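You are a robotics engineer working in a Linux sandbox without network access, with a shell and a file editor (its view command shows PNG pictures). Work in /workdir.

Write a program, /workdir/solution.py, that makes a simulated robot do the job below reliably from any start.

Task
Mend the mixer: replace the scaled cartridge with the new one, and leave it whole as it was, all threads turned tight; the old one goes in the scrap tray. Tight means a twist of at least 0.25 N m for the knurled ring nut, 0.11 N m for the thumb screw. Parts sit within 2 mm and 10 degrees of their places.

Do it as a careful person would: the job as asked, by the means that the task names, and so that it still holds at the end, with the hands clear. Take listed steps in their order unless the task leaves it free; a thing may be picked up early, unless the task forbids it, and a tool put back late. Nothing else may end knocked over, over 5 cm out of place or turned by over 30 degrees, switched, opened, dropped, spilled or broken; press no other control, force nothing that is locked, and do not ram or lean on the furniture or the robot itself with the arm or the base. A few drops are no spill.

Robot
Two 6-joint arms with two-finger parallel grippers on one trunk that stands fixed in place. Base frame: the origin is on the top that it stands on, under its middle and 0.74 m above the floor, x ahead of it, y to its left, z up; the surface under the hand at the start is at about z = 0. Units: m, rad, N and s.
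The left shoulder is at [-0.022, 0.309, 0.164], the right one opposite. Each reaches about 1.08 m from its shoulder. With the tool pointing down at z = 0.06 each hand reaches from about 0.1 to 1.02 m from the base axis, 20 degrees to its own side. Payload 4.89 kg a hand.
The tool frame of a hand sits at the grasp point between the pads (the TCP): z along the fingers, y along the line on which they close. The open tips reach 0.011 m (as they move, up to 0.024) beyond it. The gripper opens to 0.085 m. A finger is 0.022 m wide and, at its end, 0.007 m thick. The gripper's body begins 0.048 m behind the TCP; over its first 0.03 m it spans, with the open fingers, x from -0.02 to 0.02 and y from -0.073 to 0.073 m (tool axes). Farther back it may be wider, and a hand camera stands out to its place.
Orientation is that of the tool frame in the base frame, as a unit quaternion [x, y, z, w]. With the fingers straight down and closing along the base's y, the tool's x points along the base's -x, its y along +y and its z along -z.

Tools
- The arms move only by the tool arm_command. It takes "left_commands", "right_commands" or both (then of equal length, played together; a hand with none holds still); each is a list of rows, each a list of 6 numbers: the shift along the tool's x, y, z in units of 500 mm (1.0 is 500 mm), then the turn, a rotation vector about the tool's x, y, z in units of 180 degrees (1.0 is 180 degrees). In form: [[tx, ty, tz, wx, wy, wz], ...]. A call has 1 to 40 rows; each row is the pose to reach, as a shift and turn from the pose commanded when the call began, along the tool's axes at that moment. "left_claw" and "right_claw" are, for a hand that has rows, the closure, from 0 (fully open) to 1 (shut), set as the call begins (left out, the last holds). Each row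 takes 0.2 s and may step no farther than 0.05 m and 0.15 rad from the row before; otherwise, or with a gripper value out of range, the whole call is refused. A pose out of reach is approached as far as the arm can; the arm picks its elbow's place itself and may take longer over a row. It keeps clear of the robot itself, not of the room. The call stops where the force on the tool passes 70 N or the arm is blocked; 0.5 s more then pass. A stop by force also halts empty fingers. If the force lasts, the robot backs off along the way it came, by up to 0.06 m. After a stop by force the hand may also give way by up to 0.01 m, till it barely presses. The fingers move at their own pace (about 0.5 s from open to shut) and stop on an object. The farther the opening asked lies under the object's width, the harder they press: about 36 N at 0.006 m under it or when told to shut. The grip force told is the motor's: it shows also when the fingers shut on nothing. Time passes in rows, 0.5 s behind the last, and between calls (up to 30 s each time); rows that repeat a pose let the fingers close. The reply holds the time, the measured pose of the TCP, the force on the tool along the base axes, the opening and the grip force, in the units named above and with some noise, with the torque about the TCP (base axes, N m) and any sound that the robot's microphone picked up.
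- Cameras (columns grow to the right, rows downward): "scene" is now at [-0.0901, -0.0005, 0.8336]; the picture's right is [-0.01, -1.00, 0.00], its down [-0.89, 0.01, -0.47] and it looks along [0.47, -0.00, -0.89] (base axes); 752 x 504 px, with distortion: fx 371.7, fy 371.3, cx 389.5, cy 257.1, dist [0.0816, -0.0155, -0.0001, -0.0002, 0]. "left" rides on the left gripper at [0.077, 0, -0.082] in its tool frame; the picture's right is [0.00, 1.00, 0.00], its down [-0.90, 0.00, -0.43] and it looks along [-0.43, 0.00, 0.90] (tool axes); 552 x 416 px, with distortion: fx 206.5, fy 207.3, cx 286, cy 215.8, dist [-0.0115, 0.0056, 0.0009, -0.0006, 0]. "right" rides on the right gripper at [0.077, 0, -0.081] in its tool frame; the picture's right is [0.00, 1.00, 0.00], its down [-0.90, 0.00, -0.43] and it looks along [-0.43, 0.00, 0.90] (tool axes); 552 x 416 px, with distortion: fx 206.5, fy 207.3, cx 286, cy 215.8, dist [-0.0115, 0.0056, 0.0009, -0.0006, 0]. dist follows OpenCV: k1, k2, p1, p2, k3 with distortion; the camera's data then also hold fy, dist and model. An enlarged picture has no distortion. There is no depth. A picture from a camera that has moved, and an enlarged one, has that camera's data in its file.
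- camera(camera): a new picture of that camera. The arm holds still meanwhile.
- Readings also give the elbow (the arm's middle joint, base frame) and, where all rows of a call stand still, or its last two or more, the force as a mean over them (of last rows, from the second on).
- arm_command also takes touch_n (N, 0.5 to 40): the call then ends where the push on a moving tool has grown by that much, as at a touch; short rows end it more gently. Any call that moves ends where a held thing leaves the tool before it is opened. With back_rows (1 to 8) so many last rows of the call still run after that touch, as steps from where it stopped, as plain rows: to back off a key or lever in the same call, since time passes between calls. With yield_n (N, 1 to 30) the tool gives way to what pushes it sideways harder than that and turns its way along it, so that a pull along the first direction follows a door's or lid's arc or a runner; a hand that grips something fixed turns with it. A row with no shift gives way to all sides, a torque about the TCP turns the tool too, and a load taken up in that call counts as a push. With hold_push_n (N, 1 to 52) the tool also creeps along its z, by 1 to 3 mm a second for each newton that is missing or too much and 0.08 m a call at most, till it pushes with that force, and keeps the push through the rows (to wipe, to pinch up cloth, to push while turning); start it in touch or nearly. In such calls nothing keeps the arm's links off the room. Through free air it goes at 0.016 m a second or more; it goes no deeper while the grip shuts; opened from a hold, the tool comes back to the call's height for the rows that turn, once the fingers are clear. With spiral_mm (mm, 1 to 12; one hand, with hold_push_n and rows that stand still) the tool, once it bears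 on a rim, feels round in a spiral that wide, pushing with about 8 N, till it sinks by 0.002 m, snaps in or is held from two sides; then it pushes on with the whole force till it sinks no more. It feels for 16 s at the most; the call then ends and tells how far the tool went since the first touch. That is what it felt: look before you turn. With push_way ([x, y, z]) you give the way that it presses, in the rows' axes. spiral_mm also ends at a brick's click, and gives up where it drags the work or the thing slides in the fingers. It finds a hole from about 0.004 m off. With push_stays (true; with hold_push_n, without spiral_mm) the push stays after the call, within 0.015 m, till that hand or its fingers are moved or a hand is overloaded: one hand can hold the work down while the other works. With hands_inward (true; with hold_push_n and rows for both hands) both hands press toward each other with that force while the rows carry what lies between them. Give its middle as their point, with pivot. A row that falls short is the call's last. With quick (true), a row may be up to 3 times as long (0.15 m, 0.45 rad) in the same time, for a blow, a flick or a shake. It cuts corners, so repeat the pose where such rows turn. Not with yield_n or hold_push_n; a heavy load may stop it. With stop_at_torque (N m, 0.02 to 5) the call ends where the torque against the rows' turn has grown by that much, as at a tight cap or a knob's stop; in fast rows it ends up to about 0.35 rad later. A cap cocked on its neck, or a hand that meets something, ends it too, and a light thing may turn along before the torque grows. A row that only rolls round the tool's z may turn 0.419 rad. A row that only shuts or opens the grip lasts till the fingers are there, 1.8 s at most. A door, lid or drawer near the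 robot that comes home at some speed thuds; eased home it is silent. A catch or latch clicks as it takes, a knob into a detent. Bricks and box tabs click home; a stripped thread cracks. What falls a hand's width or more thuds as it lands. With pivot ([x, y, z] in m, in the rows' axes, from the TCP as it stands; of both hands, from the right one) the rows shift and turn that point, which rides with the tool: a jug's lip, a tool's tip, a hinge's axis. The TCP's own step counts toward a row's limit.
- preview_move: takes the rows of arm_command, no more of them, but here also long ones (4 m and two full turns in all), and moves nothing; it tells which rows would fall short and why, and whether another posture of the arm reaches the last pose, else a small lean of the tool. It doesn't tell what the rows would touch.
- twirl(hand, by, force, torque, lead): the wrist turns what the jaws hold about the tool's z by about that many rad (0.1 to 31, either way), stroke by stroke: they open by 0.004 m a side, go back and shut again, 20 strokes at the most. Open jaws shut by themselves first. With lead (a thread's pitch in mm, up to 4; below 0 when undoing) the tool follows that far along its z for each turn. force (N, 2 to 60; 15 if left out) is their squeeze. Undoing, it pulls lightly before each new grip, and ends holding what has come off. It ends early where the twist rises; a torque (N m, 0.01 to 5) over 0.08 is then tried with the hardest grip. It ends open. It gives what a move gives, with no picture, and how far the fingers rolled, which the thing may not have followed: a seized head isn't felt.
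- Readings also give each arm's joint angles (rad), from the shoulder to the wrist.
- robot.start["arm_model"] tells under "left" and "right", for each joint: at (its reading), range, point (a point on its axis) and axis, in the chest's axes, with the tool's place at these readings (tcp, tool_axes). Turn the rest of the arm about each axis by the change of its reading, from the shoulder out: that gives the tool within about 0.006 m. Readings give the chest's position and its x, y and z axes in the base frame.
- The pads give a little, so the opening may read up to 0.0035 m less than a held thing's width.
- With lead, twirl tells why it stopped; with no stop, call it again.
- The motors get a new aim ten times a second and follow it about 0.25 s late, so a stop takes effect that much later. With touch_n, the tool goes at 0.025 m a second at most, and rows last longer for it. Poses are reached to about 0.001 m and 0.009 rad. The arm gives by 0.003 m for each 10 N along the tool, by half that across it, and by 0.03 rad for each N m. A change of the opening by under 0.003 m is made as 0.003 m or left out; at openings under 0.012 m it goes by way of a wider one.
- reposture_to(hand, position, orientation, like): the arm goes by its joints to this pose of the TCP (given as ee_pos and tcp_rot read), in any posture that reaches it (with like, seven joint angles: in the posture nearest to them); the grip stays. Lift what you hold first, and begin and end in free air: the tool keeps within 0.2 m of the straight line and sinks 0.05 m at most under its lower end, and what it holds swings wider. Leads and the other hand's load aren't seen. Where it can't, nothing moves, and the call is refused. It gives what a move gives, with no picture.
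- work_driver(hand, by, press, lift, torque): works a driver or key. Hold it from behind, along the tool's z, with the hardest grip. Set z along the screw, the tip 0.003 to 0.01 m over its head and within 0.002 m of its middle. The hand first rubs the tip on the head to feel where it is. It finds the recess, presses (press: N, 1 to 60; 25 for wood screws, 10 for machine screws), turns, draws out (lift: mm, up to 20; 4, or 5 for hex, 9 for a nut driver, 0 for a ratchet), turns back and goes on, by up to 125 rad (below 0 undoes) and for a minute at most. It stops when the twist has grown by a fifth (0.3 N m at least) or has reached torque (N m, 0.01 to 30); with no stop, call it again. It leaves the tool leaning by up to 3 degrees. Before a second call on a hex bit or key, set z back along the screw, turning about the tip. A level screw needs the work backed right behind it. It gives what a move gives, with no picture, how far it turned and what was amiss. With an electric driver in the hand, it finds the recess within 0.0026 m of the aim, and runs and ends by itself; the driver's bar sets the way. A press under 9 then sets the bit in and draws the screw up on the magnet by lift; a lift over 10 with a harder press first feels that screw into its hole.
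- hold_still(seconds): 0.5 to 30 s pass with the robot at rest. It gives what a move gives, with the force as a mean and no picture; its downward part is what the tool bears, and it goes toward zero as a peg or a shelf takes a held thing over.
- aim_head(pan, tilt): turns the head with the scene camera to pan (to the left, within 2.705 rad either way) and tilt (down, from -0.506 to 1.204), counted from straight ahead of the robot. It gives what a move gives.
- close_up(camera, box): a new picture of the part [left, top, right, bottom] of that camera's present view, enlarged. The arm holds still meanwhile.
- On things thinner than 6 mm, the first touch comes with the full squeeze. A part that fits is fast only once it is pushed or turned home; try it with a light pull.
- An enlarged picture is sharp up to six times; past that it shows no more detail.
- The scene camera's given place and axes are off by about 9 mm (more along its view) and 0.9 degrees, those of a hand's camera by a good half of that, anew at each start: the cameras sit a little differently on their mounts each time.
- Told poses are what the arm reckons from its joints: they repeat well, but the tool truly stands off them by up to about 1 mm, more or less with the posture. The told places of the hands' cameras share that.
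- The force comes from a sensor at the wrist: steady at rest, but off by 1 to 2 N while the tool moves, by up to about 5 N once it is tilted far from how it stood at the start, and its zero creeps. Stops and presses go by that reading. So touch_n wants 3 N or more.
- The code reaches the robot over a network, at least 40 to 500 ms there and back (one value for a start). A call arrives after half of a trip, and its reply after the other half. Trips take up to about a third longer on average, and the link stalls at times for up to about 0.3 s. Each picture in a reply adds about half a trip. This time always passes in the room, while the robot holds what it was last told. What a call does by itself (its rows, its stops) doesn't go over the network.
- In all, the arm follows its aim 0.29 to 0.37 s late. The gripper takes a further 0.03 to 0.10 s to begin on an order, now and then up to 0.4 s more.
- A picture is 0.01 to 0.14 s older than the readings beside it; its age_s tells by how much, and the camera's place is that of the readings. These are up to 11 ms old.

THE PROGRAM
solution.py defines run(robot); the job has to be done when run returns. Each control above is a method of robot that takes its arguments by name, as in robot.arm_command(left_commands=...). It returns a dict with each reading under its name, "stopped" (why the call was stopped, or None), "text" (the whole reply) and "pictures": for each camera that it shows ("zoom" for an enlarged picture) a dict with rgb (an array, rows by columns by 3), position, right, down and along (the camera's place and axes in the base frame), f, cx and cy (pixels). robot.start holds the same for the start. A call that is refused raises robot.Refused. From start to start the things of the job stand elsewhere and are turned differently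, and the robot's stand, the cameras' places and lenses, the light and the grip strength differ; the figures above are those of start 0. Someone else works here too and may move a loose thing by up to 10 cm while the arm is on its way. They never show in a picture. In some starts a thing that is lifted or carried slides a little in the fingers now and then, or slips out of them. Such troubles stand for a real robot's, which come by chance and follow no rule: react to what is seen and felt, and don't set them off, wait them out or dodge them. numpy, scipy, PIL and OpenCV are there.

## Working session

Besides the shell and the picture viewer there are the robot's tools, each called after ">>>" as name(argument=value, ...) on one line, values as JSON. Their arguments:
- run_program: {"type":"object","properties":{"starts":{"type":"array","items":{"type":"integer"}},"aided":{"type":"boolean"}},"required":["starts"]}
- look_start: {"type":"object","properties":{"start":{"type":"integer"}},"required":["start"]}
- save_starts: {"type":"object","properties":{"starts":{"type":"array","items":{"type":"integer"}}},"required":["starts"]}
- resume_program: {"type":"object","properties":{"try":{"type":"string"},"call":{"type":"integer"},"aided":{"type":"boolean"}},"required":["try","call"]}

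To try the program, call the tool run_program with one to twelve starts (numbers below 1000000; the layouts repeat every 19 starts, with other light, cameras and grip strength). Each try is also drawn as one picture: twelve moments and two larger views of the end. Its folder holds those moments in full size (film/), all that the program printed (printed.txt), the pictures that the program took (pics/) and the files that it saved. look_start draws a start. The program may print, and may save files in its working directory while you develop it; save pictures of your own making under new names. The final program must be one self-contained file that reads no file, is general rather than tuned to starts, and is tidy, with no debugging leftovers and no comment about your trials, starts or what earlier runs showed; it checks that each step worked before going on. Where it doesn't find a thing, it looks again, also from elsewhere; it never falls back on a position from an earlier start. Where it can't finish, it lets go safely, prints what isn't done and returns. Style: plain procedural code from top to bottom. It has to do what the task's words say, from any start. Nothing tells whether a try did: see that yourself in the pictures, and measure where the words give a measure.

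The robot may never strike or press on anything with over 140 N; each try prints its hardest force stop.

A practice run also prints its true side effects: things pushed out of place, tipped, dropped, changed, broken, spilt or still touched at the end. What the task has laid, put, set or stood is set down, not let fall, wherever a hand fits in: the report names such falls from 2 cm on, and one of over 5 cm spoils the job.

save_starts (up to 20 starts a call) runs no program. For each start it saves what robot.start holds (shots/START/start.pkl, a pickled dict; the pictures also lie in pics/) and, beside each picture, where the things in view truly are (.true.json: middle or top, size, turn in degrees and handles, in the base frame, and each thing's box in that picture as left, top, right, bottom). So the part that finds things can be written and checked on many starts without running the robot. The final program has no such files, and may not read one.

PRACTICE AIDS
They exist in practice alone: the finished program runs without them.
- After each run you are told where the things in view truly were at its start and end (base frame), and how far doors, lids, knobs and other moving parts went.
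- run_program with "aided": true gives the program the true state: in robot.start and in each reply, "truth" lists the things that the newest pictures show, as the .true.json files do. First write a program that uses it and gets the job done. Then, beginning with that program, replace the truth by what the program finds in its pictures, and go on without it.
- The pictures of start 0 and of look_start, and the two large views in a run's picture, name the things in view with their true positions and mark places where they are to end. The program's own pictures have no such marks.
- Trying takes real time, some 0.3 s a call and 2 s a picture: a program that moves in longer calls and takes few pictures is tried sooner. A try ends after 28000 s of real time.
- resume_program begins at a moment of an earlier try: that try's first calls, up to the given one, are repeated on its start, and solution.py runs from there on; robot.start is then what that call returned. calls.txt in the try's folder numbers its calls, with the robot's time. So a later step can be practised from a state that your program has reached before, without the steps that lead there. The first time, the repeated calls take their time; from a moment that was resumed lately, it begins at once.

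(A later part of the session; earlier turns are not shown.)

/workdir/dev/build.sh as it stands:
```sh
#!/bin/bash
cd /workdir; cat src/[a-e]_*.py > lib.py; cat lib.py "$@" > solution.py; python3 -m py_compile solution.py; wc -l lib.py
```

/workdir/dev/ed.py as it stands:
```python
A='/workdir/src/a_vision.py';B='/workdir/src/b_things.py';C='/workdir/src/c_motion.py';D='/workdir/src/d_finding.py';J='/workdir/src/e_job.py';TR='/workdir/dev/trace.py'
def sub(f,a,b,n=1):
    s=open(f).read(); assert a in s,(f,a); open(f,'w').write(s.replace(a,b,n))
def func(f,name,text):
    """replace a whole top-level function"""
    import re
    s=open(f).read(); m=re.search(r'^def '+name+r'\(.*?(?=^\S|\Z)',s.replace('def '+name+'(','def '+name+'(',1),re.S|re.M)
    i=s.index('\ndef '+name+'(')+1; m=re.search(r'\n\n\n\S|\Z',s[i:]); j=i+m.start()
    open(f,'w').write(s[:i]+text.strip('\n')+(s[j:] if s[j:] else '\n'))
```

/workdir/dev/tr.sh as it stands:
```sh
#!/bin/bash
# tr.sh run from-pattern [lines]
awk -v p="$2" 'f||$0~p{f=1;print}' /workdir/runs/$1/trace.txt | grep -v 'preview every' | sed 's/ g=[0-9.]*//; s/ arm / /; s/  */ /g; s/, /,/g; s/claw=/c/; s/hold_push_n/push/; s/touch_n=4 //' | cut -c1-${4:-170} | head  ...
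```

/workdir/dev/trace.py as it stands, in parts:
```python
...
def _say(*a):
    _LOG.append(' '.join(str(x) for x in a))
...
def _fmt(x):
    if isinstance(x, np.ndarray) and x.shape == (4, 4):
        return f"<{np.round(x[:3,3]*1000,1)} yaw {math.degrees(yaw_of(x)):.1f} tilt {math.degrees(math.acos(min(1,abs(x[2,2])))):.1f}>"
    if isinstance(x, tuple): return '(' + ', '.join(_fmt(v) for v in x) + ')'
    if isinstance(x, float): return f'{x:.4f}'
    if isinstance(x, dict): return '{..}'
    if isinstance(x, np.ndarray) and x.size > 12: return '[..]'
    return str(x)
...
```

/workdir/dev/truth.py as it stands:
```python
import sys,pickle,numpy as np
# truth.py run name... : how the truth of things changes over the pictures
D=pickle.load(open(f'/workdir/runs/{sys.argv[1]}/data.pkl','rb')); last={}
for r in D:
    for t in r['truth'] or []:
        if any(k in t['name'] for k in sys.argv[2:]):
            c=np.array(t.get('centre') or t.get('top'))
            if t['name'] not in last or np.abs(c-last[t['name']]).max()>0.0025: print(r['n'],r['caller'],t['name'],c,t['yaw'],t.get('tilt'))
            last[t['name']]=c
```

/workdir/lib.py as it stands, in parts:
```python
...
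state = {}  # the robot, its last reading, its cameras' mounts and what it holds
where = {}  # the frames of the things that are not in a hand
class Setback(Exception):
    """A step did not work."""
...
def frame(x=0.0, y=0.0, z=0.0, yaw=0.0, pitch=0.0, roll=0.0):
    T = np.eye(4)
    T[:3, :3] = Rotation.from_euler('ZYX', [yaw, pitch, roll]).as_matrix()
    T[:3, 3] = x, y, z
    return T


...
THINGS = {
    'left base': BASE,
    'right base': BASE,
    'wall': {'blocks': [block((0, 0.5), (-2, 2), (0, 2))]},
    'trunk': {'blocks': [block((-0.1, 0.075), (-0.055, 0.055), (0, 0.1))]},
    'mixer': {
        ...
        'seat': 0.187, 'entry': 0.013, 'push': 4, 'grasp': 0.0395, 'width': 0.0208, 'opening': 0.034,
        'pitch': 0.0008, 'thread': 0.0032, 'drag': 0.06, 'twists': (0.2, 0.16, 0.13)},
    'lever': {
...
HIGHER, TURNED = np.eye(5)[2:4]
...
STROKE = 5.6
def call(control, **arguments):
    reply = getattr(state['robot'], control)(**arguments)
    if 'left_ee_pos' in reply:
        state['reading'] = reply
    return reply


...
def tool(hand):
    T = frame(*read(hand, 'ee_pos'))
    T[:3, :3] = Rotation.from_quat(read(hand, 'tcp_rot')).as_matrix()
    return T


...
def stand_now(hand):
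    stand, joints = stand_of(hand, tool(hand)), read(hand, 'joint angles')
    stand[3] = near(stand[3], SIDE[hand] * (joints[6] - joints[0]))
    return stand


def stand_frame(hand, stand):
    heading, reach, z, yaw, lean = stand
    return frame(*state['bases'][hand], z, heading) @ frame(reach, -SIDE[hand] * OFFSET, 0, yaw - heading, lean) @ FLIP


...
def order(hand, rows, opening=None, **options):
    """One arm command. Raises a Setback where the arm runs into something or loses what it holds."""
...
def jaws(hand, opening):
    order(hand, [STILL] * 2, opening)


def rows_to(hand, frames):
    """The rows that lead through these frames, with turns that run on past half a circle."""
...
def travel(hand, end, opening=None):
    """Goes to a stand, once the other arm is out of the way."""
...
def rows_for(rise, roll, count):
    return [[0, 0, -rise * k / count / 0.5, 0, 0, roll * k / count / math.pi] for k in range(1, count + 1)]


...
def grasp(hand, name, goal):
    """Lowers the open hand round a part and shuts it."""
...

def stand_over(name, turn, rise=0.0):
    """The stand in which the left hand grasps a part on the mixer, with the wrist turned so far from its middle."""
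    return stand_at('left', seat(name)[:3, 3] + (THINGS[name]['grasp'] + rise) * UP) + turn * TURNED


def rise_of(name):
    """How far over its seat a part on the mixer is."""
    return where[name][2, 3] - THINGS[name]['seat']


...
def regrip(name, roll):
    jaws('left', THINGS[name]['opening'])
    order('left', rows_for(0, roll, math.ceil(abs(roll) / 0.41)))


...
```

```bash
cd /workdir; dev/tr.sh 029_start2 'slide_on left lever' 90 260
```

```text
slide_on left lever
 #205 t=438.9 n=15 p=[145.6 -29.6 232.8] y=-89.6 F=[0.2,-0.1,-1.1] Tz=-0.01 w=0.044 
measure_in_hand
 #206 close_up left mixer lever:[145 10 219]y-90t0
 -> fit ([ 0.0002 -0. 0. 0.0001 0. ],0.7639) 
 -> fit ([ 0.0001 -0. 0.0003 0.0062 0. ],0.7922) 
 -> fit ([-0.0009 -0.0003 0.0021 -0.0653 0. ],0.6494) 
 -> measure_in_hand None <[ 0.1 -0. 26. ] yaw -180.0 tilt 0.3> world <[145.6 -29.5 206.8] yaw 90.4 tilt 0.2>
 #207 t=441.8 n=21 p=[145. -30.6 220. ] y=-89.7 F=[0.3,0.3,-1.2] Tz=0.0 w=0.044 row 9: TOUCH 
 #208 t=443.7 push=8 push_way=[-0.0014104132510825674,-0.0014184155957695605,0.9999979994138282] n=6 p=[145.6 -30.1 211.7] y=-89.2 F=[0.3,4.8,0.9] Tz=-0.02 w=0.044 
 #209 t=445.8 push=8 push_way=[-0.014122824564912984,-0.0029285857171434298,0.9998959791958393] n=6 p=[145.5 -30. 205.3] y=-89.2 F=[0.1,4.7,1.0] Tz=0.0 w=0.044 
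 #210 t=447.6 push=8 push_way=[-0.01414285685708513,-0.00010002020408122429,0.9998999797959187] n=6 p=[145.4 -29.8 200.9] y=-89.2 F=[-0.4,6.5,7.3] Tz=-0.01 w=0.044 
 #211 t=449.5 push=10 push_way=[-0.012718683642248513,-0.001504317410973715,0.9999179826943483] n=6 p=[145.4 -29.8 200.9] y=-89.2 F=[-1.0,6.9,9.4] Tz=-0.02 w=0.044 
 #212 t=451.6 n=2 c0.247 p=[145.4 -29.8 200.8] y=-89.2 F=[0.7,0.4,0.6] Tz=0.01 w=0.0644 
 #213 t=453.1 n=4 p=[145.6 -30.7 237.9] y=-89.2 F=[0.8,0.2,-0.6] Tz=0.02 w=0.0644 
check_seated lever
 #214 t=454.8 n=5 c0.247 p=[144.8 -30.2 231.9] y=-89.2 F=[0.6,0.0,0.4] Tz=0.02 w=0.0644 
measure_on_mixer left lever
 #215 close_up left mixer lever:[145 10 187]y-89t1
 -> fit ([ 0.0002 -0.0001 -0.001 -0.0035 0.0037 0.001 ],0.7029) 
 -> measure_on_mixer <[ 0.2 -0.1 -1. ] yaw -0.2 tilt 0.2> 
 #216 t=456.6 n=5 c0.6 p=[144.4 -29.2 274.8] y=-89.2 F=[1.0,0.0,-0.2] Tz=0.0 w=0.0343 
measure_on_mixer left thumb screw
 #217 close_up left thumb screw:[145 -30 202]y76t0
 -> fit ([-0. -0. 0.0026 0. -0.0019 0.0006],0.8751) 
 -> measure_on_mixer <[-0. -0. 2.6] yaw 0.0 tilt 0.1> 
screw_down thumb screw
 #218 t=462.3 n=24 c0.6 p=[145.2 -30.4 259.4] y=83.4 F=[0.7,-0.2,-0.2] Tz=-0.01 w=0.0343 
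 #219 t=464.0 n=5 c0.6 p=[145.2 -30.4 259.3] y=98.0 F=[1.0,-0.3,0.2] Tz=0.01 w=0.0343 
 #220 t=466.5 n=9 p=[145.2 -29.8 229.1] y=98.0 F=[1.2,-0.1,0.4] Tz=0.01 w=0.0343 
 #221 t=467.7 n=2 c1.0 p=[145. -29.9 229.3] y=98.0 F=[-0.2,-0.1,1.0] Tz=0.01 w=0.0207 
 #222 t=469.0 stop_at_torque=0.06 n=14 p=[145. -29.9 229.2] y=59.3 F=[0.5,0.0,0.5] Tz=-0.03 w=0.0207 row 4: the torque grew by the amount asked 
 #223 t=470.3 n=2 c0.6 p=[145. -29.9 229.2] y=58.9 F=[0.4,-0.2,0.3] Tz=0.01 w=0.0343 
 #224 t=477.5 twi hand=left by=1.5 force=30 torque=0.2 lead=0.8 p=[145. -29.8 229.1] y=-26.6 F=[0.7,0.2,0.4] Tz=0.01 w=0.0316 fingers rolled: 1.501 | strokes: 2
 #225 t=485.1 twi hand=left by=1.5 force=30 torque=0.16 lead=0.8 p=[145.1 -29.8 229.1] y=-112.4 F=[0.3,-0.2,0.3] Tz=0.02 w=0.0316 fingers rolled: 1.501 | strokes: 2
 #226 t=492.4 twi hand=left by=1.5 force=30 torque=0.13 lead=0.8 p=[145.1 -29.9 229. ] y=161.2 F=[0.2,0.0,-0.1] Tz=0.01 w=0.0316 fingers rolled: 1.501 | strokes: 2
 SETBACK in screw_down the thumb screw does not get tight
 #227 t=493.7 n=2 c0.487 p=[145.1 -29.9 229. ] y=161.2 F=[0.4,-0.2,0.1] Tz=0.01 w=0.0435 
 #228 t=494.9 n=3 p=[145.1 -29.5 258.8] y=161.2 F=[0.8,0.2,-0.3] Tz=0.01 w=0.0435 
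screw_down thumb screw
 #229 t=500.7 n=24 c0.6 p=[144.9 -30.1 258.1] y=-23.2 F=[0.6,-0.1,0.2] Tz=0.01 w=0.0343 
 #230 t=505.2 n=19 c0.6 p=[144.7 -30.1 259.8] y=97.7 F=[0.3,0.1,-0.4] Tz=-0.01 w=0.0343 
 #231 t=507.7 n=9 p=[146. -30.3 228.7] y=98.8 F=[0.4,0.3,0.3] Tz=0.01 w=0.0343 
 #232 t=509.0 n=2 c1.0 p=[144.9 -29.8 228.8] y=98.6 F=[-2.4,0.0,0.6] Tz=-0.01 w=0.0207 
 #233 t=510.0 n=2 p=[144.8 -29.8 228.8] y=98.6 F=[0.6,-0.1,0.2] Tz=-0.01 w=0.0207 
 #234 t=516.3 stop_at_torque=0.06 n=14 p=[144.9 -29.7 228.1] y=137.5 F=[0.6,-1.1,0.5] Tz=0.01 w=0.0207 
 #235 t=517.8 n=2 c0.6 p=[144.9 -29.7 228.1] y=137.5 F=[0.6,-0.3,0.5] Tz=0.03 w=0.0343 
 #236 t=521.4 n=14 p=[144.7 -29.7 227.8] y=98.7 F=[0.4,0.0,0.1] Tz=-0.01 w=0.0343 
 #237 t=522.7 n=2 c1.0 p=[144.9 -29.7 228. ] y=98.8 F=[2.4,-0.5,0.2] Tz=-0.01 w=0.0207 
 #238 t=525.8 stop_at_torque=0.06 n=14 p=[145.1 -29.8 227.7] y=-32.3 F=[0.9,1.4,0.8] Tz=0.01 w=0.0207 row 7: the torque grew by the amount asked 
 #239 t=527.1 n=2 c0.6 p=[145.1 -29.8 227.6] y=-32.3 F=[0.6,0.0,0.1] Tz=0.0 w=0.0343 
 #240 t=534.4 twi hand=left by=1.5 force=30 torque=0.2 lead=0.8 p=[145. -29.9 227.6] y=-118.2 F=[0.9,0.5,0.2] Tz=0.0 w=0.0316 fingers rolled: 1.501 | strokes: 2
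 #241 t=541.9 twi hand=left by=1.5 force=30 torque=0.16 lead=0.8 p=[144.9 -29.7 227.5] y=156.2 F=[0.3,-0.3,0.1] Tz=0.0 w=0.0316 fingers rolled: 1.501 | strokes: 2
 #242 t=562.4 twi hand=left by=1.5 force=30 torque=0.13 lead=0.8 p=[144.9 -29.7 227.2] y=-170.1 F=[0.6,-0.4,0.3] Tz=-0.01 w=0.0313 fingers rolled: 1.501 | strokes: 2
 SETBACK in screw_down the thumb screw does not get tight
 #243 t=563.7 n=2 c0.491 p=[144.9 -29.7 227.1] y=-170.1 F=[1.1,-0.1,0.3] Tz=0.0 w=0.0432 
 #244 t=565.0 n=3 p=[144.9 -29.8 257.4] y=-170.1 F=[0.6,-0.5,0.1] Tz=0.0 w=0.0432 
screw_down thumb screw
 #245 t=570.5 n=24 c0.6 p=[145. -29.8 257.8] y=6.4 F=[0.9,-0.6,0.1] Tz=-0.01 w=0.0343 
 #246 t=574.2 n=15 c0.6 p=[145. -30.4 259. ] y=98.2 F=[0.2,-0.1,-0.1] Tz=0.01 w=0.0343 
 #247 t=576.7 n=9 p=[145. -29.9 228.6] y=98.2 F=[0.2,-0.4,-0.2] Tz=0.03 w=0.0343 
 #248 t=578.0 n=2 c1.0 p=[145. -29.8 228.7] y=98.2 F=[1.2,-0.2,0.0] Tz=0.03 w=0.0207 
 #249 t=581.9 stop_at_torque=0.06 n=14 p=[145. -29.9 228.2] y=137.4 F=[0.8,-0.5,0.3] Tz=0.0 w=0.0207 
 #250 t=583.3 n=2 c0.6 p=[145. -29.9 228.2] y=137.4 F=[1.2,-0.3,0.7] Tz=-0.01 w=0.0343 
 #251 t=586.8 n=14 p=[145.2 -30. 228.2] y=98.5 F=[0.6,-0.3,-0.1] Tz=0.01 w=0.0343 
 #252 t=588.1 n=2 c1.0 p=[145. -30. 228.3] y=98.3 F=[0.4,-0.5,0.4] Tz=-0.01 w=0.0207 
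 #253 t=590.4 stop_at_torque=0.06 n=14 p=[144.9 -29.8 228.1] y=-18.2 F=[0.8,-0.6,0.0] Tz=-0.04 w=0.0207 row 7: the torque grew by the amount asked 
 #254 t=591.7 n=2 c0.6 p=[144.9 -29.9 228. ] y=-17.5 F=[0.8,0.0,0.5] Tz=0.01 w=0.0343 
 #255 t=604.2 twi hand=left by=1.5 force=30 torque=0.2 lead=0.8 p=[144.9 -29.8 228.2] y=-40.3 F=[0.6,-0.3,-0.1] Tz=-0.02 w=0.0313 the twist at the wrist rose to the torque asked for fingers rolled: 0.157 | strokes: 2 | stopped: the twist at the wrist rose to t
 #256 t=605.4 n=2 c0.6 p=[144.9 -29.8 228.2] y=-40.3 F=[0.6,-0.3,0.3] Tz=-0.01 w=0.0343 
check_seated thumb screw
 #257 t=607.0 n=5 c0.6 p=[144.9 -29.7 256.1] y=-40.3 F=[0.8,-0.5,-0.1] Tz=-0.01 w=0.0343 
measure_on_mixer left thumb screw
 #258 close_up left thumb screw:[145 -30 199]y50t0
 -> fit ([ 0.0001 -0.0001 -0.0005 -0. 0.0013 0.002 ],0.9153) 
 -> measure_on_mixer <[ 0.1 -0.1 -0.5] yaw -0.0 tilt 0.1> 
 #259 t=611.4 n=17 p=[-73.7 270.7 599.7] y=-89.8 F=[0.9,-0.8,-0.6] Tz=-0.03 w=0.0343 
```

```bash
cd /workdir; sed -n 225,300p runs/029_start0/trace.txt | cut -c1-230; python3 dev/truth.py 029_start0 'ring nut'
```

```text
   -> fit ([ 0.0001 -0.0001  0.     -0.      0.003 ], 0.7199) 
   -> fit ([-0.0015 -0.0001  0.0011  0.026  -0.0051], 0.6541) 
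   -> fit ([-0.0023 -0.0001  0.002   0.037  -0.0031], 0.6840) 
   -> measure_in_hand None <[ 0.4 -0.1 77.7] yaw 127.6 tilt 0.2> world <[ 244.5 -129.7  179.8] yaw 89.9 tilt 0.2>
  #129 t=287.8 arm touch_n=4 n=40 p=[ 244.7 -130.   189.8] y=-143.1 F=[0.4, 0.5, -0.5] Tz=0.0 w=0.0256 g=35.9  
  #130 t=288.9 arm touch_n=4 n=2 p=[ 244.3 -130.5  189. ] y=-143.2 F=[0.0, 0.6, 0.5] Tz=-0.02 w=0.0256 g=35.7 row 2: TOUCH 
  #131 t=290.8 arm hold_push_n=15 push_way=[-0.01011711343421128, -0.0012613907482685867, 0.9999480251038753] n=6 p=[ 244.2 -130.5  188.9] y=-143.2 F=[1.5, 3.9, 13.8] Tz=-0.03 w=0.0256 g=35.6  
  #132 t=292.6 arm n=2 claw=0.412 p=[ 244.2 -130.5  188.9] y=-143.2 F=[-0.6, 0.6, 0.1] Tz=-0.01 w=0.0504 g=0.1  
  #133 t=294.1 arm n=4 p=[ 244.  -130.9  222.3] y=-143.2 F=[0.3, 0.4, -1.3] Tz=-0.04 w=0.0504 g=0.0  
check_seated new cartridge
  #134 t=295.7 arm n=5 claw=0.412 p=[ 244.1 -130.   231. ] y=-143.1 F=[-0.3, 0.8, -0.8] Tz=-0.03 w=0.0504 g=0.1  
measure_on_mixer left new cartridge
  #135 close_up left new cartridge:[ 245 -130  153]y-90t0
   -> fit ([ 0.     -0.0001  0.0003  0.0006  0.003   0.0041], 0.6895) 
   -> measure_on_mixer <[ 0.  -0.1  0.3] yaw 0.0 tilt 0.3> 
take_from_table left ring nut
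  #136 preview every row is in reach
  #137 t=301.5 arm n=22 claw=0.224 p=[560.2 139.1  68.7] y=-98.2 F=[0.0, 0.8, -0.6] Tz=-0.01 w=0.0664 g=0.0  
measure left ring nut
  #138 close_up left knurled ring nut:[560 138   7]y-96t0
   -> search (0.7324, <[560. 138.   0.] yaw -0.0 tilt 0.0>) 
   -> fit ([-0.0005  0.0003  0.0001 -0.0226  0.     -0.    ], 0.7773) 
   -> search (0.2936, <[539. 165.   0.] yaw 153.0 tilt 0.0>) 
   -> fit ([-0.0004  0.0001  0.     -0.0075  0.     -0.    ], 0.3450) 
   -> search (0.4244, <[559. 138.   0.] yaw -0.0 tilt 0.0>) 
   -> fit ([ 0.0005  0.0006  0.0001  0.0571  0.     -0.    ], 0.4866) 
   -> measure True ring nut <[559.5 138.3   0.1] yaw -1.3 tilt 0.0>
  #139 preview every row is in reach
  #140 t=306.2 arm touch_n=4 n=12 p=[559.9 138.1  23. ] y=-98.2 F=[-0.6, 0.6, 0.5] Tz=-0.02 w=0.0664 g=0.0  
  #141 t=307.6 arm n=2 claw=1.0 p=[559.7 138.2  23.7] y=-98.2 F=[0.4, 0.5, 2.1] Tz=-0.02 w=0.0 g=27.8  
  #142 t=309.1 arm n=2 claw=0.224 p=[559.5 138.2  23.5] y=-98.2 F=[0.4, 0.7, 0.1] Tz=-0.03 w=0.0664 g=0.1  
  #143 t=310.6 arm n=4 p=[560.  138.2  63.6] y=-98.2 F=[0.6, 0.7, -0.1] Tz=-0.03 w=0.0664 g=0.0  
  SETBACK in take_from_table the fingers did not get the ring nut
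  #144 t=311.8 arm n=2 claw=0.078 p=[559.9 138.3  63.4] y=-98.2 F=[0.6, 1.0, 0.1] Tz=-0.03 w=0.0783 g=0.0  
  #145 t=313.0 arm n=3 p=[559.9 138.4  93.5] y=-98.2 F=[0.4, 0.4, -0.5] Tz=-0.04 w=0.0783 g=0.0  
seek ring nut
  #146 t=318.9 arm n=26 p=[-74.6 269.4 599.3] y=-90.0 F=[0.3, 0.3, 0.0] Tz=-0.02 w=0.0783 g=0.1  
  #147 camera scene knurled ring nut:[562  84   7]y-91t0
spot
   -> search (0.8787, <[558.  82.   0.] yaw -0.0 tilt 0.0>) 
   -> search (0.7281, <[548.  80.   0.] yaw -167.0 tilt 0.0>) 
   -> search (0.8017, <[562.  82.   0.] yaw -0.0 tilt 0.0>) 
   -> spot True ring nut <[558.  82.   0.] yaw -0.0 tilt 0.0>
hover left
  #148 preview every row is in reach
  #149 t=326.4 arm n=25 claw=0.0 p=[557.3  82.2 199.3] y=-88.7 F=[0.1, 0.7, -0.3] Tz=-0.03 w=0.0853 g=0.0  
   -> hover True 
measure left ring nut
  #150 close_up left knurled ring nut:[562  84   7]y-91t0
   -> search (0.7757, <[562.  84.   0.] yaw -0.0 tilt 0.0>) 
   -> fit ([-0.0002 -0.0003  0.     -0.0135 -0.     -0.    ], 0.6257) 
   -> search (0.2441, <[583.  86.   0.] yaw -160.0 tilt 0.0>) 
   -> fit ([ 0.0003 -0.0007 -0.      0.006   0.      0.    ], 0.3588) 
   -> search (0.4846, <[562.  83.   0.] yaw -0.0 tilt 0.0>) 
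   -> fit ([-0.0001 -0.0001  0.      0.1007 -0.     -0.    ], 0.3717) 
   -> measure True ring nut <[561.8  83.7   0. ] yaw -0.8 tilt 0.0>
take_from_table left ring nut
  #151 preview every row is in reach
  #152 t=331.0 arm n=11 claw=0.224 p=[563.4  90.3  69.1] y=-103.5 l=-30 F=[0.1, 0.5, 0.6] Tz=0.01 w=0.0664 g=0.2  
measure left ring nut
  #153 close_up left knurled ring nut:[562  84   7]y-91t0
   -> search (0.7621, <[562.8  83.7   0. ] yaw -0.0 tilt 0.0>) 
   -> fit ([-0.0006 -0.      0.0001 -0.0143  0.     -0.0001], 0.9182) 
   -> search (0.3045, <[567.8 101.7   0. ] yaw 84.0 tilt 0.0>) 
   -> fit ([-0.0004  0.0003  0.     -0.042  -0.     -0.    ], 0.4115) 
   -> search (0.4354, <[561.8  83.7   0. ] yaw -0.0 tilt 0.0>) 
   -> fit ([ 0.0004  0.0001  0.0001 -0.0438  0.     -0.    ], 0.5843) 
   -> measure True ring nut <[562.2  83.7   0.1] yaw -0.8 tilt 0.0>
  #154 preview every row is in reach
  #155 t=335.7 arm touch_n=4 n=12 p=[564.   89.4  24.3] y=-103.5 l=-30 F=[0.1, 0.7, 1.0] Tz=0.0 w=0.0664 g=0.0  
  #156 t=336.9 arm n=2 claw=1.0 p=[563.9  89.7  24.5] y=-103.5 l=-30 F=[0.6, 0.8, 0.6] Tz=-0.03 w=0.05 g=35.6  
  #157 t=338.0 arm n=2 p=[564.   89.6  49.3] y=-103.5 l=-30 F=[0.1, 0.5, -1.0] Tz=-0.01 w=0.05 g=35.9  
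   -> take_from_table True 
free_place left
  #158 preview every row is in reach
  #159 preview every row is in reach
68 None knurled ring nut [ 0.245 -0.13   0.158] -90.0 0
98 None knurled ring nut [ 0.245 -0.13   0.226] 112.0 0
103 ('measure_in_hand',) knurled ring nut [0.56 0.14 0.05] -95.0 0
112 None knurled ring nut [0.56  0.138 0.007] -96.0 0
147 ('seek', 'ring nut') knurled ring nut [0.562 0.084 0.007] -91.0 0
161 ('measure_in_hand',) knurled ring nut [0.56  0.18  0.051] -89.0 0
167 ('measure', 'left', 'ring nut') knurled ring nut [0.56  0.179 0.007] -89.0 0
175 ('measure_in_hand',) knurled ring nut [ 0.246 -0.129  0.213] 115.0 0
200 ('measure_on_mixer', 'left', 'ring nut') knurled ring nut [ 0.245 -0.13   0.158] 94.0 0
```

```bash
cd /workdir; cat > /tmp/p.py <<'EOF'
import sys; sys.path.insert(0,'/workdir/dev')
from ed import *
func(J,'screw_down','''
def wrist_turn():
    """How far the left wrist is turned from its middle."""
    now = stand_now('left')
    return now[3] - now[0]


def tighten(name, twist):
    """Turns a part on by a little, and tells whether it then bore this twist."""
    if wrist_turn() < -0.8:
        regrip(name, -2.0)
    stopped = call('twirl', hand='left', by=1.5, force=30, torque=twist, lead=THINGS[name]['pitch'] * 1000)['stopped']
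    return 'rose to the torque' in (stopped or '')


def screw_down(name):
    """Runs a part down its thread, slowly toward the end, and turns it tight."""
    thing, lead, stalls = THINGS[name], THINGS[name]['pitch'] / (2 * math.pi), 0
    stand = stand_over(name, STROKE / 2, np.clip(rise_of(name), 0, thing['thread']))
    if np.abs(stand - stand_now('left')).max() > 0.03:
        travel('left', stand + 0.03 * HIGHER, thing['opening'])
    grasp('left', name, stand_frame('left', stand))
    for _ in range(12):
        left, sink = max(rise_of(name), 0), lead * STROKE
        stalled = order('left', rows_for(-min(sink, left), STROKE, 14 if left > 1.3 * sink else 28), stop_at_torque=thing['drag'])
        where[name] = frame(z=-min(lead * (STROKE / 2 - wrist_turn()), left)) @ where[name]
        if stalled and tighten(name, thing['twists'][min(stalls, 2)]):
            return jaws('left', thing['opening'])
        stalls = stalls + 1 if stalled else 0
        regrip(name, wrist_turn() - STROKE / 2)
        jaws('left', 0)
    raise Setback(f'the {name} does not get tight')
''')
sub(B,"'drag': 0.06","'drag': 0.08")
EOF
python3 /tmp/p.py; grep -n "now\[3\] - now\[0\]\|now = stand_now" src/*.py
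```

```text
src/e_job.py:170:    now = stand_now('left')
src/e_job.py:171:    stand = stand_over(name, np.clip(now[3] - now[0], -2.8, 2.8))
src/e_job.py:248:        now = stand_now('left')
src/e_job.py:249:        turn = np.clip(now[3] - now[0], -2.0, 2.0)
src/e_job.py:341:    now = stand_now('left')
src/e_job.py:342:    stand = stand_over(name, np.clip(now[3] - now[0], -2.8, 2.8), 0.018)
src/e_job.py:351:    now = stand_now('left')
src/e_job.py:352:    return now[3] - now[0]
```

```bash
cd /workdir; cat > /tmp/p.py <<'EOF'
import sys; sys.path.insert(0,'/workdir/dev')
from ed import *
sub(J,'''def wrist_turn():
    """How far the left wrist is turned from its middle."""
    now = stand_now('left')
    return now[3] - now[0]


''','')
sub(J,'''def stand_over(name''','''def wrist_turn():
    """How far the left wrist is turned from its middle."""
    now = stand_now('left')
    return now[3] - now[0]


def stand_over(name''')
sub(J,'''    now = stand_now('left')
    stand = stand_over(name, np.clip(now[3] - now[0], -2.8, 2.8))''','''    stand = stand_over(name, np.clip(wrist_turn(), -2.8, 2.8))''')
sub(J,'''        now = stand_now('left')
        turn = np.clip(now[3] - now[0], -2.0, 2.0)''','''        turn = np.clip(wrist_turn(), -2.0, 2.0)''')
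sub(J,'''    now = stand_now('left')
    stand = stand_over(name, np.clip(now[3] - now[0], -2.8, 2.8), 0.018)''','''    stand = stand_over(name, np.clip(wrist_turn(), -2.8, 2.8), 0.018)''')
sub(J,"rows_for(0, roll, math.ceil(abs(roll) / 0.41))","rows_for(0, roll, 1 + int(abs(roll) / 0.41))")
sub(J,"min(lead * (STROKE / 2 - wrist_turn()), left)","min(lead * (STROKE / 2 - wrist_turn() + 1.5 * stalled), left)")
EOF
python3 /tmp/p.py; cat dev/x2.py; ls runs/029_start0; head -30 runs/029_start0/calls.txt
```

```text
STEPS[:] = STEPS[:1] + [('pick', pick_up, ('new cartridge',)), ('put', lambda: set_down(state['held']['hand'], 'new cartridge', free_place(state['held']['hand'], 'new cartridge')), ())]
calls.txt
data.pkl
film
film.png
pics
printed.txt
solution.py
trace.txt
1 5.7 s arm_command
2 12.6 s arm_command
3 13.7 s aim_head
4 13.7 s camera
5 28.0 s arm_command
6 29.2 s arm_command
7 29.3 s camera
8 31.5 s arm_command
9 31.6 s close_up
10 35.6 s arm_command
11 35.7 s close_up
12 39.8 s arm_command
13 39.8 s close_up
14 43.9 s arm_command
15 44.0 s close_up
16 47.7 s arm_command
17 50.1 s arm_command
18 51.4 s arm_command
19 52.6 s arm_command
20 54.1 s arm_command
21 55.3 s arm_command
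22 56.6 s arm_command
23 57.8 s arm_command
24 59.1 s arm_command
25 60.3 s arm_command
26 64.2 s arm_command
27 65.4 s arm_command
28 68.8 s arm_command
29 70.1 s arm_command
30 73.9 s arm_command
```

```bash
cd /workdir; cat > dev/x3.py <<'EOF'

# ---- dev: let go of things at random, to practise the recovery
_order = order
_DROP = {'p': 0.22, 'parts': None, 'per_step': 1, 'step': None, 'n': 0}
def order(hand, rows, opening=None, **options):
    held = state['held']
    if 'rng' not in _DROP:
        _DROP['rng'] = np.random.default_rng(int(state['robot'].start['pictures']['scene']['rgb'].sum()) % 100000)
    rng = _DROP['rng']
    rows = np.array(rows, float)
    if held and not options and opening is None and np.linalg.norm(rows[-1, :3]) > 0.04 and _DROP['n'] < _DROP['per_step'] and (not _DROP['parts'] or any(p in held['name'] for p in _DROP['parts'])) and rng.random() < _DROP['p']:
        _DROP['n'] += 1
        k = int(rng.integers(1, len(rows)))
        frames = [tool(hand) @ np.r_[np.c_[Rotation.from_rotvec(r[3:] * math.pi).as_matrix(), r[:3] * 0.5], [[0, 0, 0, 1]]] for r in rows]
        _order(hand, rows[:k])
        _say('DROP', held['name'], _fmt(tool(hand) @ held['grasp']), _STACK)
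        print('DROP', held['name'], _fmt(tool(hand) @ held['grasp']))
        rest = rows_to(hand, frames[k:k + 3])
        return _order(hand, rest, min(THINGS[held['name']]['width'] + 0.008, 0.085))
    return _order(hand, rows, opening, **options)
_attempt = attempt
def attempt(*a):
    _DROP['n'] = 0
    _say('STEP', a[0])
    return _attempt(*a)
EOF
dev/build.sh dev/trace.py dev/x3.py
```

```text
1366 lib.py
```

>>> run_program(starts=[101,102,103,104,105,106], aided=true)

```text
start 101: the program ran to its end; ended at 379 s after 163 calls; force stops 0; side effects: mx worn was dropped, not set down; picture: runs/030_start101/film.png
truly, at the start (base frame, m): new cartridge middle [0.408, -0.014, 0.042], turned -66.0 degrees; mixer lever middle [0.295, -0.041, 0.188], turned -90.0 degrees; chrome shroud middle [0.295, -0.08, 0.161], turned -90.0 degrees; thumb screw middle [0.295, -0.08, 0.199], turned -90.0 degrees; scrap top [0.31, 0.21, 0.004], turned -90.0 degrees
truly, at the end (base frame, m): new cartridge middle [0.408, -0.014, 0.042], turned -66.0 degrees; mixer lever middle [0.102, -0.155, 0.013], turned 22.0 degrees; knurled ring nut middle [0.159, 0.078, 0.007], turned -138.0 degrees; chrome shroud middle [0.459, 0.26, 0.011], turned -130.0 degrees; thumb screw middle [0.139, -0.14, 0.024], turned -171.0 degrees; scaled cartridge middle [0.283, 0.223, 0.022], turned 179.0 degrees; scrap top [0.312, 0.21, 0.004], turned -90.0 degrees
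DROP lever <[295.5 -79.6 203. ] yaw 89.7 tilt 0.0>
While trying to take off the lever: the lever slipped out of the fingers.
DROP shroud <[457.9 261.2 110.4] yaw 47.1 tilt 0.4>
While trying to take off the shroud: the shroud slipped out of the fingers.
DROP old cartridge <[318.9 163.  117.1] yaw -169.9 tilt 0.3>
While trying to put the old cartridge in the scrap tray: the old cartridge slipped out of the fingers.
While trying to put the old cartridge in the scrap tray: neither hand can get at the old cartridge.
While trying to put the old cartridge in the scrap tray: neither hand can get at the old cartridge.
While trying to put the old cartridge in the scrap tray: neither hand can get at the old cartridge.
Not done: put the old cartridge in the scrap tray; fit the new cartridge; fit the ring nut and turn it tight; fit the shroud; fit the lever; turn the thumb screw tight.
calls 163 time 379.0

start 102: the program ran to its end; ended at 697 s after 311 calls; force stops 0; side effects: none; picture: runs/030_start102/film.png
truly, at the start (base frame, m): new cartridge middle [0.4, 0.042, 0.042], turned 3.0 degrees; mixer lever middle [0.295, 0.059, 0.188], turned -90.0 degrees; chrome shroud middle [0.295, 0.02, 0.161], turned -90.0 degrees; thumb screw middle [0.295, 0.02, 0.199], turned -90.0 degrees; scrap top [0.31, 0.31, 0.004], turned -90.0 degrees; leaflet middle [0.585, -0.082, 0.133], turned -74.0 degrees; scrap tray middle [0.31, 0.31, 0.016], turned -90.0 degrees
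truly, at the end (base frame, m): new cartridge middle [0.295, 0.02, 0.153], turned -90.0 degrees; mixer lever middle [0.295, 0.06, 0.187], turned -90.0 degrees; chrome shroud middle [0.295, 0.02, 0.161], turned 40.0 degrees; thumb screw middle [0.295, 0.02, 0.199], turned 50.0 degrees; scaled cartridge middle [0.311, 0.306, 0.046], turned -43.0 degrees; scrap top [0.31, 0.31, 0.004], turned -90.0 degrees
DROP new cartridge <[400.3  42.1  12.4] yaw -176.7 tilt 0.1>
While trying to fit the new cartridge: the new cartridge slipped out of the fingers.
DROP ring nut <[295.3  19.7 206.5] yaw 62.0 tilt 0.3>
While trying to fit the ring nut and turn it tight: the ring nut slipped out of the fingers.
DROP lever <[ 381.4 -138.6   16.4] yaw -139.3 tilt 0.1>
While trying to fit the lever: the lever slipped out of the fingers.
The mixer is mended.
calls 311 time 697.2

start 103: the program ran to its end; ended at 313 s after 133 calls; force stops 0; side effects: none; picture: runs/030_start103/film.png
truly, at the start (base frame, m): new cartridge middle [0.201, -0.241, 0.042], turned 89.0 degrees; mixer lever middle [0.295, -0.04, 0.188], turned -90.0 degrees; chrome shroud middle [0.295, -0.08, 0.161], turned -90.0 degrees; thumb screw middle [0.295, -0.08, 0.199], turned -90.0 degrees; scrap top [0.31, 0.21, 0.004], turned -90.0 degrees; leaflet middle [0.523, -0.153, 0.133], turned -89.0 degrees
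truly, at the end (base frame, m): new cartridge middle [0.201, -0.241, 0.042], turned 89.0 degrees; mixer lever middle [0.155, 0.09, 0.013], turned -51.0 degrees; knurled ring nut middle [0.48, 0.159, 0.007], turned -103.0 degrees; chrome shroud middle [0.119, -0.16, 0.011], turned 160.0 degrees; thumb screw middle [0.179, 0.059, 0.024], turned 112.0 degrees; scaled cartridge middle [0.344, 0.079, 0.042], turned -21.0 degrees; scrap top [0.31, 0.21, 0.004], turned -90.0 degrees
While trying to put the old cartridge in the scrap tray: the old cartridge slipped out of the fingers.
While trying to put the old cartridge in the scrap tray: neither hand can get at the old cartridge.
While trying to put the old cartridge in the scrap tray: neither hand can get at the old cartridge.
While trying to put the old cartridge in the scrap tray: neither hand can get at the old cartridge.
Not done: put the old cartridge in the scrap tray; fit the new cartridge; fit the ring nut and turn it tight; fit the shroud; fit the lever; turn the thumb screw tight.
calls 133 time 313.1

start 104: the program ran to its end; ended at 365 s after 157 calls; force stops 0; side effects: none; picture: runs/030_start104/film.png
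truly, at the start (base frame, m): new cartridge middle [0.436, -0.289, 0.042], turned -174.0 degrees; mixer lever middle [0.295, -0.14, 0.188], turned -90.0 degrees; chrome shroud middle [0.295, -0.18, 0.161], turned -90.0 degrees; thumb screw middle [0.295, -0.18, 0.199], turned -90.0 degrees; scrap top [0.31, 0.11, 0.004], turned -90.0 degrees; leaflet middle [0.552, -0.025, 0.133], turned -106.0 degrees
truly, at the end (base frame, m): new cartridge middle [0.407, -0.137, 0.017], turned 176.0 degrees; mixer lever middle [0.102, -0.194, 0.013], turned 20.0 degrees; knurled ring nut middle [0.421, 0.26, 0.007], turned 3.0 degrees; chrome shroud middle [0.159, 0.099, 0.011], turned 97.0 degrees; thumb screw middle [0.139, -0.18, 0.024], turned -176.0 degrees; scaled cartridge middle [0.315, 0.11, 0.046], turned -64.0 degrees; scrap top [0.31, 0.11, 0.004], turned -90.0 degrees
DROP new cartridge <[ 295.9 -180.2  182.1] yaw 89.5 tilt 0.1>
While trying to fit the new cartridge: the new cartridge slipped out of the fingers.
While trying to fit the new cartridge: the fingers did not get the new cartridge.
While trying to fit the new cartridge: the fingers did not get the new cartridge.
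While trying to fit the new cartridge: the fingers did not get the new cartridge.
Not done: fit the new cartridge; fit the ring nut and turn it tight; fit the shroud; fit the lever; turn the thumb screw tight.
calls 157 time 365.2

start 105: the program ran to its end; ended at 881 s after 367 calls; force stops 0; side effects: none; picture: runs/030_start105/film.png
truly, at the start (base frame, m): new cartridge middle [0.213, -0.364, 0.042], turned 124.0 degrees; mixer lever middle [0.195, -0.09, 0.188], turned -90.0 degrees; chrome shroud middle [0.195, -0.13, 0.161], turned -90.0 degrees; thumb screw middle [0.195, -0.13, 0.199], turned -90.0 degrees; scrap top [0.21, 0.16, 0.004], turned -90.0 degrees; leaflet middle [0.483, -0.192, 0.133], turned -78.0 degrees
truly, at the end (base frame, m): new cartridge middle [0.195, -0.13, 0.153], turned -89.0 degrees; mixer lever middle [0.195, -0.09, 0.187], turned -89.0 degrees; knurled ring nut middle [0.195, -0.13, 0.158], turned 110.0 degrees; chrome shroud middle [0.195, -0.13, 0.161], turned -91.0 degrees; thumb screw middle [0.195, -0.13, 0.199], turned 47.0 degrees; scaled cartridge middle [0.208, 0.153, 0.046], turned 22.0 degrees; scrap top [0.21, 0.16, 0.004], turned -90.0 degrees
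DROP shroud <[369.2  90.5 157.8] yaw 43.0 tilt 0.1>
While trying to take off the shroud: the shroud slipped out of the fingers.
DROP ring nut <[ 219.7 -109.6  236.6] yaw 82.2 tilt 0.4>
While trying to take off the ring nut: the ring nut slipped out of the fingers.
DROP old cartridge <[ 195.2 -130.   135.4] yaw 89.4 tilt 0.0>
While trying to put the old cartridge in the scrap tray: the old cartridge slipped out of the fingers.
DROP new cartridge <[ 213.3 -363.3   12. ] yaw -55.9 tilt 0.1>
While trying to fit the new cartridge: the new cartridge slipped out of the fingers.
DROP ring nut upside down <[360.4 235.8 121.9] yaw -54.3 tilt 29.4>
While trying to fit the ring nut and turn it tight: the ring nut upside down slipped out of the fingers.
The mixer is mended.
calls 367 time 880.4

start 106: the program ran to its end; ended at 715 s after 225 calls; force stops 0; side effects: mx worn was dropped, not set down; picture: runs/030_start106/film.png
truly, at the start (base frame, m): new cartridge middle [0.15, -0.153, 0.042], turned -18.0 degrees; mixer lever middle [0.245, 0.059, 0.188], turned -90.0 degrees; chrome shroud middle [0.245, 0.02, 0.161], turned -90.0 degrees; thumb screw middle [0.245, 0.02, 0.199], turned -90.0 degrees; scrap top [0.26, 0.31, 0.004], turned -90.0 degrees; leaflet middle [0.493, 0.012, 0.133], turned -83.0 degrees; scrap tray middle [0.26, 0.31, 0.016], turned -90.0 degrees
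truly, at the end (base frame, m): new cartridge middle [0.15, -0.153, 0.042], turned -18.0 degrees; mixer lever middle [0.353, -0.144, 0.013], turned 133.0 degrees; knurled ring nut middle [0.041, -0.179, 0.007], turned 12.0 degrees; chrome shroud middle [0.26, -0.241, 0.011], turned -80.0 degrees; thumb screw middle [0.389, -0.103, 0.008], turned -106.0 degrees; scaled cartridge middle [0.282, 0.284, 0.046], turned -117.0 degrees; scrap top [0.26, 0.31, 0.004], turned -90.0 degrees
DROP lever <[ 302.2 -105.7  170.8] yaw 179.0 tilt 0.2>
While trying to take off the lever: the lever slipped out of the fingers.
DROP old cartridge <[282.  282.3 121.3] yaw 59.9 tilt 0.5>
While trying to put the old cartridge in the scrap tray: the old cartridge slipped out of the fingers.
While trying to put the old cartridge in the scrap tray: the fingers did not get the old cartridge.
While trying to put the old cartridge in the scrap tray: the fingers did not get the old cartridge.
While trying to put the old cartridge in the scrap tray: the fingers did not get the old cartridge.
Not done: put the old cartridge in the scrap tray; fit the new cartridge; fit the ring nut and turn it tight; fit the shroud; fit the lever; turn the thumb screw tight.
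calls 225 time 714.6
```

```bash
cd /workdir; dev/tr.sh 030_start101 'DROP old' 50 200; echo; dev/tr.sh 030_start103 'STEP put the old' 70 200
```

```text
DROP old cartridge <[318.9 163. 117.1] yaw -169.9 tilt 0.3> [('set_down','left')]
 #137 t=300.9 n=3 c0.6 p=[301.6 205.5 187.5] y=-17.0 F=[0.2,-0.4,0.3] Tz=0.02 w=0.0344 heard: thud
 SETBACK in set_down the old cartridge slipped out of the fingers
 #138 t=302.2 n=2 c0.454 p=[301.6 205.5 187.6] y=-17.0 F=[0.0,-0.4,0.3] Tz=0.01 w=0.0464 
 #139 t=303.6 n=3 p=[301.7 205.3 217.9] y=-17.0 F=[0.4,0.0,-0.2] Tz=0.02 w=0.0464 
seek old cartridge
 #140 t=307.9 n=18 p=[-72.4 268.9 601.5] y=-89.8 F=[0.6,0.1,-0.3] Tz=0.01 w=0.0464 
 #141 camera scene scaled cartridge:[283 223 22]y179t90
spot
 -> search (0.5735,<[142. 72. 0.] yaw -0.0 tilt 0.0>) 
 -> search (0.4881,<[280. 220. 0.] yaw -93.0 tilt 0.0>) 
 -> spot True old cartridge <[142. 72. 0.] yaw -0.0 tilt 0.0>
hover left
 #143 t=322.4 n=18 c0.0 p=[140.7 70.5 160.8] y=-44.8 F=[-0.1,0.0,0.6] Tz=0.03 w=0.0851 
 -> hover True 
measure left old cartridge
 #144 close_up left scaled cartridge:[283 223 22]y179t90
 -> search (0.2351,<[142. 95. 0.] yaw -0.0 tilt 0.0>) 
 -> search (0.2365,<[142. 95. 0.] yaw -3.6 tilt 0.0>) 
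 -> fit ([-0.0001 -0.0005 0. 0.0912 0. -0. ],0.3534) 
 -> search (0.2449,<[142. 76. 0.] yaw 36.0 tilt 0.0>) 
 -> fit ([ 0.0003 -0.0001 -0. 0.0081 0. 0. ],0.3755) 
 -> measure False 
spot
 -> search (0.4942,<[ 126. -138. 0.] yaw -0.0 tilt 0.0>) 
 -> search (0.4881,<[280. 220. 0.] yaw -93.0 tilt 0.0>) 
 -> spot True old cartridge <[ 126. -138. 0.] yaw -0.0 tilt 0.0>
hover left
 #146 t=338.4 n=13 c0.0 p=[ 126.2 -137.4 159.1] y=19.0 F=[0.1,0.5,0.4] Tz=0.0 w=0.0851 
 -> hover True 
measure left old cartridge
 #147 close_up left scaled cartridge:[283 223 22]y179t90
 -> search (0.1797,<[ 96. -158. 0.] yaw -0.0 tilt 0.0>) 
 -> search (0.2127,<[ 95. -155. 0.] yaw 31.8 tilt 0.0>) 
 -> fit ([-0. 0.0001 -0. 0.0483 -0. -0. ],0.5137) 
 -> search (0.2295,<[ 143. -146. 0.] yaw -170.0 tilt 0.0>) 
 -> fit ([-0.0004 0.0001 -0. 0.0152 -0. -0. ],0.5213) 
 -> measure True old cartridge <[ 95. -155. -0.] yaw 34.6 tilt 0.0>
take_from_table left old cartridge
 #149 t=342.9 n=6 c0.412 p=[ 94.7 -154.8 122.9] y=18.9 F=[0.1,0.0,0.6] Tz=0.02 w=0.0503 
measure left old cartridge
 #150 close_up left scaled cartridge:[283 223 22]y179t90
 -> search (0.1613,<[ 120. -150. 0.] yaw -0.0 tilt 0.0>) 
 -> search (0.1646,<[ 120. -150. 0.] yaw -3.6 tilt 0.0>) 
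 -> fit ([-0.0004 -0.0004 -0. -0.0188 -0. -0. ],0.2989) 
 -> search (0.3013,<[ 79. -165. 0.] yaw 23.0 tilt 0.0>) 
 -> fit ([-0.0001 -0.0002 0. -0.0002 0. 0. ],0.6129) 
 -> measure True old cartridge lying <[ 84.3 -162.9 0. ] yaw 23.0 tilt 0.0>
 -> take_from_table False 
align_camera right

STEP put the old cartridge in the scrap tray
take_from_mixer old cartridge
 #106 t=245.7 n=16 c0.412 p=[295. -80.2 228.1] y=-140.7 F=[0.0,-0.2,0.2] Tz=0.04 w=0.0499 
 #107 t=248.7 n=11 p=[294.5 -79.3 188.3] y=-140.7 F=[-0.4,-0.1,0.3] Tz=0.01 w=0.0499 
 #108 t=250.1 n=2 c1.0 p=[294.5 -79.4 188.5] y=-140.7 F=[0.3,-0.9,0.6] Tz=0.01 w=0.0256 
 #109 t=251.7 touch_n=40 n=4 p=[294.9 -79.5 199.5] y=-140.7 F=[-0.4,-0.2,-1.1] Tz=-0.01 w=0.0256 
 #110 t=253.2 n=4 p=[294.5 -79.4 250.5] y=-140.7 F=[-0.2,-0.5,-0.9] Tz=-0.02 w=0.0256 
 #111 camera scene scaled cartridge:[295 -79 215]y-90t0
spot
 -> search (0.9051,<[325.1 214.3 0. ] yaw -90.0 tilt 0.0>) 
 -> spot True scrap tray <[325.1 214.3 0. ] yaw -90.0 tilt 0.0>
spot
 -> search (0.4718,<[ 209.1 -245.7 0. ] yaw -0.0 tilt 0.0>) 
 -> spot True new cartridge <[ 209.1 -245.7 0. ] yaw -0.0 tilt 0.0>
set_down left
 #113 t=257.9 n=22 p=[344.5 116. 247.1] y=-62.8 F=[-0.5,-0.4,0.0] Tz=0.01 w=0.0 row 12: the held thing left the tool heard: thud
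 SETBACK in set_down the old cartridge slipped out of the fingers
 #114 t=259.4 n=2 c0.859 p=[344.5 116.2 247.1] y=-62.8 F=[-0.4,-0.7,-0.2] Tz=0.02 w=0.012 
 #115 t=260.7 n=3 p=[344.9 116.2 277.3] y=-62.8 F=[-0.1,0.1,-0.4] Tz=-0.01 w=0.012 
seek old cartridge
 #116 t=265.4 n=19 p=[-74.6 271.4 599.5] y=-89.8 F=[-0.5,-0.7,-0.5] Tz=0.01 w=0.012 
 #117 camera scene scaled cartridge:[344 79 42]y-21t0
spot
 -> search (0.4869,<[176. 60. 0.] yaw -0.0 tilt 0.0>) 
 -> search (0.4011,<[184. 68. 0.] yaw -44.0 tilt 0.0>) 
 -> spot True old cartridge <[176. 60. 0.] yaw -0.0 tilt 0.0>
hover left
 #119 t=277.7 n=18 c0.0 p=[175.1 58.7 159.8] y=-49.8 F=[-0.4,-0.3,0.3] Tz=0.04 w=0.0852 
 -> hover True 
measure left old cartridge
 #120 close_up left scaled cartridge:[344 79 42]y-21t0
 -> search (0.1647,<[170. 60. 0.] yaw -0.0 tilt 0.0>) 
 -> search (0.1665,<[170. 60. 0.] yaw -1.8 tilt 0.0>) 
 -> fit ([-0.0002 0.0003 0. 0.0554 0. -0. ],0.3215) 
 -> search (0.2834,<[157. 87. 0.] yaw 127.0 tilt 0.0>) 
 -> fit ([ 0.0002 0.0002 -0. 0.0179 0. 0. ],0.5074) 
 -> measure True old cartridge lying <[153.2 91.8 -0. ] yaw 128.0 tilt 0.0>
take_from_table left old cartridge
 -> take_from_table False 
align_camera right
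 #121 t=284.7 n=19 p=[-74.1 268.2 601.1] y=-89.8 F=[-0.1,-0.8,-0.5] Tz=0.02 w=0.0852 
 #122 t=289.3 Rn=19 Rc0.0 p=[294.5 -79.7 339.6] y=173.6 F=[-0.8,-0.7,-0.4] Tz=0.0 w=0.0852 
 #123 camera right 
 -> search (0.3868,<[300.7 -83.7 0. ] yaw 90.2 tilt 0.0>) 
 #124 t=291.7 Rn=6 p=[301.2 -83.5 275.2] y=173.5 F=[-0.3,0.0,-0.2] Tz=0.03 w=0.0852 
 #125 close_up right 
 -> search (0.3028,<[300.7 -83.7 0. ] yaw 90.2 tilt 0.0>) 
 #126 t=296.1 Rn=16 p=[300.7 -83.7 275.2] y=81.2 F=[-0.4,-0.3,-0.3] Tz=0.02 w=0.0852 
 #127 close_up right 
 -> search (0.3515,<[290.7 -84.7 0. ] yaw 90.2 tilt 0.0>) 
 #128 t=300.5 Rn=16 p=[300.8 -83.7 275. ] y=-10.7 F=[0.1,-0.6,-0.5] Tz=0.02 w=0.0852 
 #129 close_up right 
 -> search (0.3105,<[291.7 -75.7 0. ] yaw 90.2 tilt 0.0>) 
 #130 t=304.9 Rn=16 p=[300.6 -83.8 274.7] y=-101.8 F=[-0.1,-0.6,-0.4] Tz=0.04 w=0.0852 
 #131 close_up right 
 -> search (0.2666,<[298.7 -76.7 0. ] yaw 90.2 tilt 0.0>) 
 -> fit ([-0.0028 0.0006 0.0081 -0.0056 -0.0028 -0.0006 0.2949 -0.0792 1.575 ],0.7072) 
 -> align_camera <[294.9 -79.2 0. ] yaw 90.2 tilt 0.0> 
take_from_table right old cartridge
 -> take_from_table False 
take_from_table left old cartridge
 -> take_from_table False 
take_from_table right old cartridge
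 -> take_from_table False 
take_from_table left old cartridge
 -> take_from_table False 
take_from_table right old cartridge
 -> take_from_table False 
STEP get the hands clear
 #132 t=311.3 Rn=24 p=[ -56.9 -237.8 552.7] y=74.5 F=[-0.4,-0.4,-0.2] Tz=0.0 w=0.0852 
```

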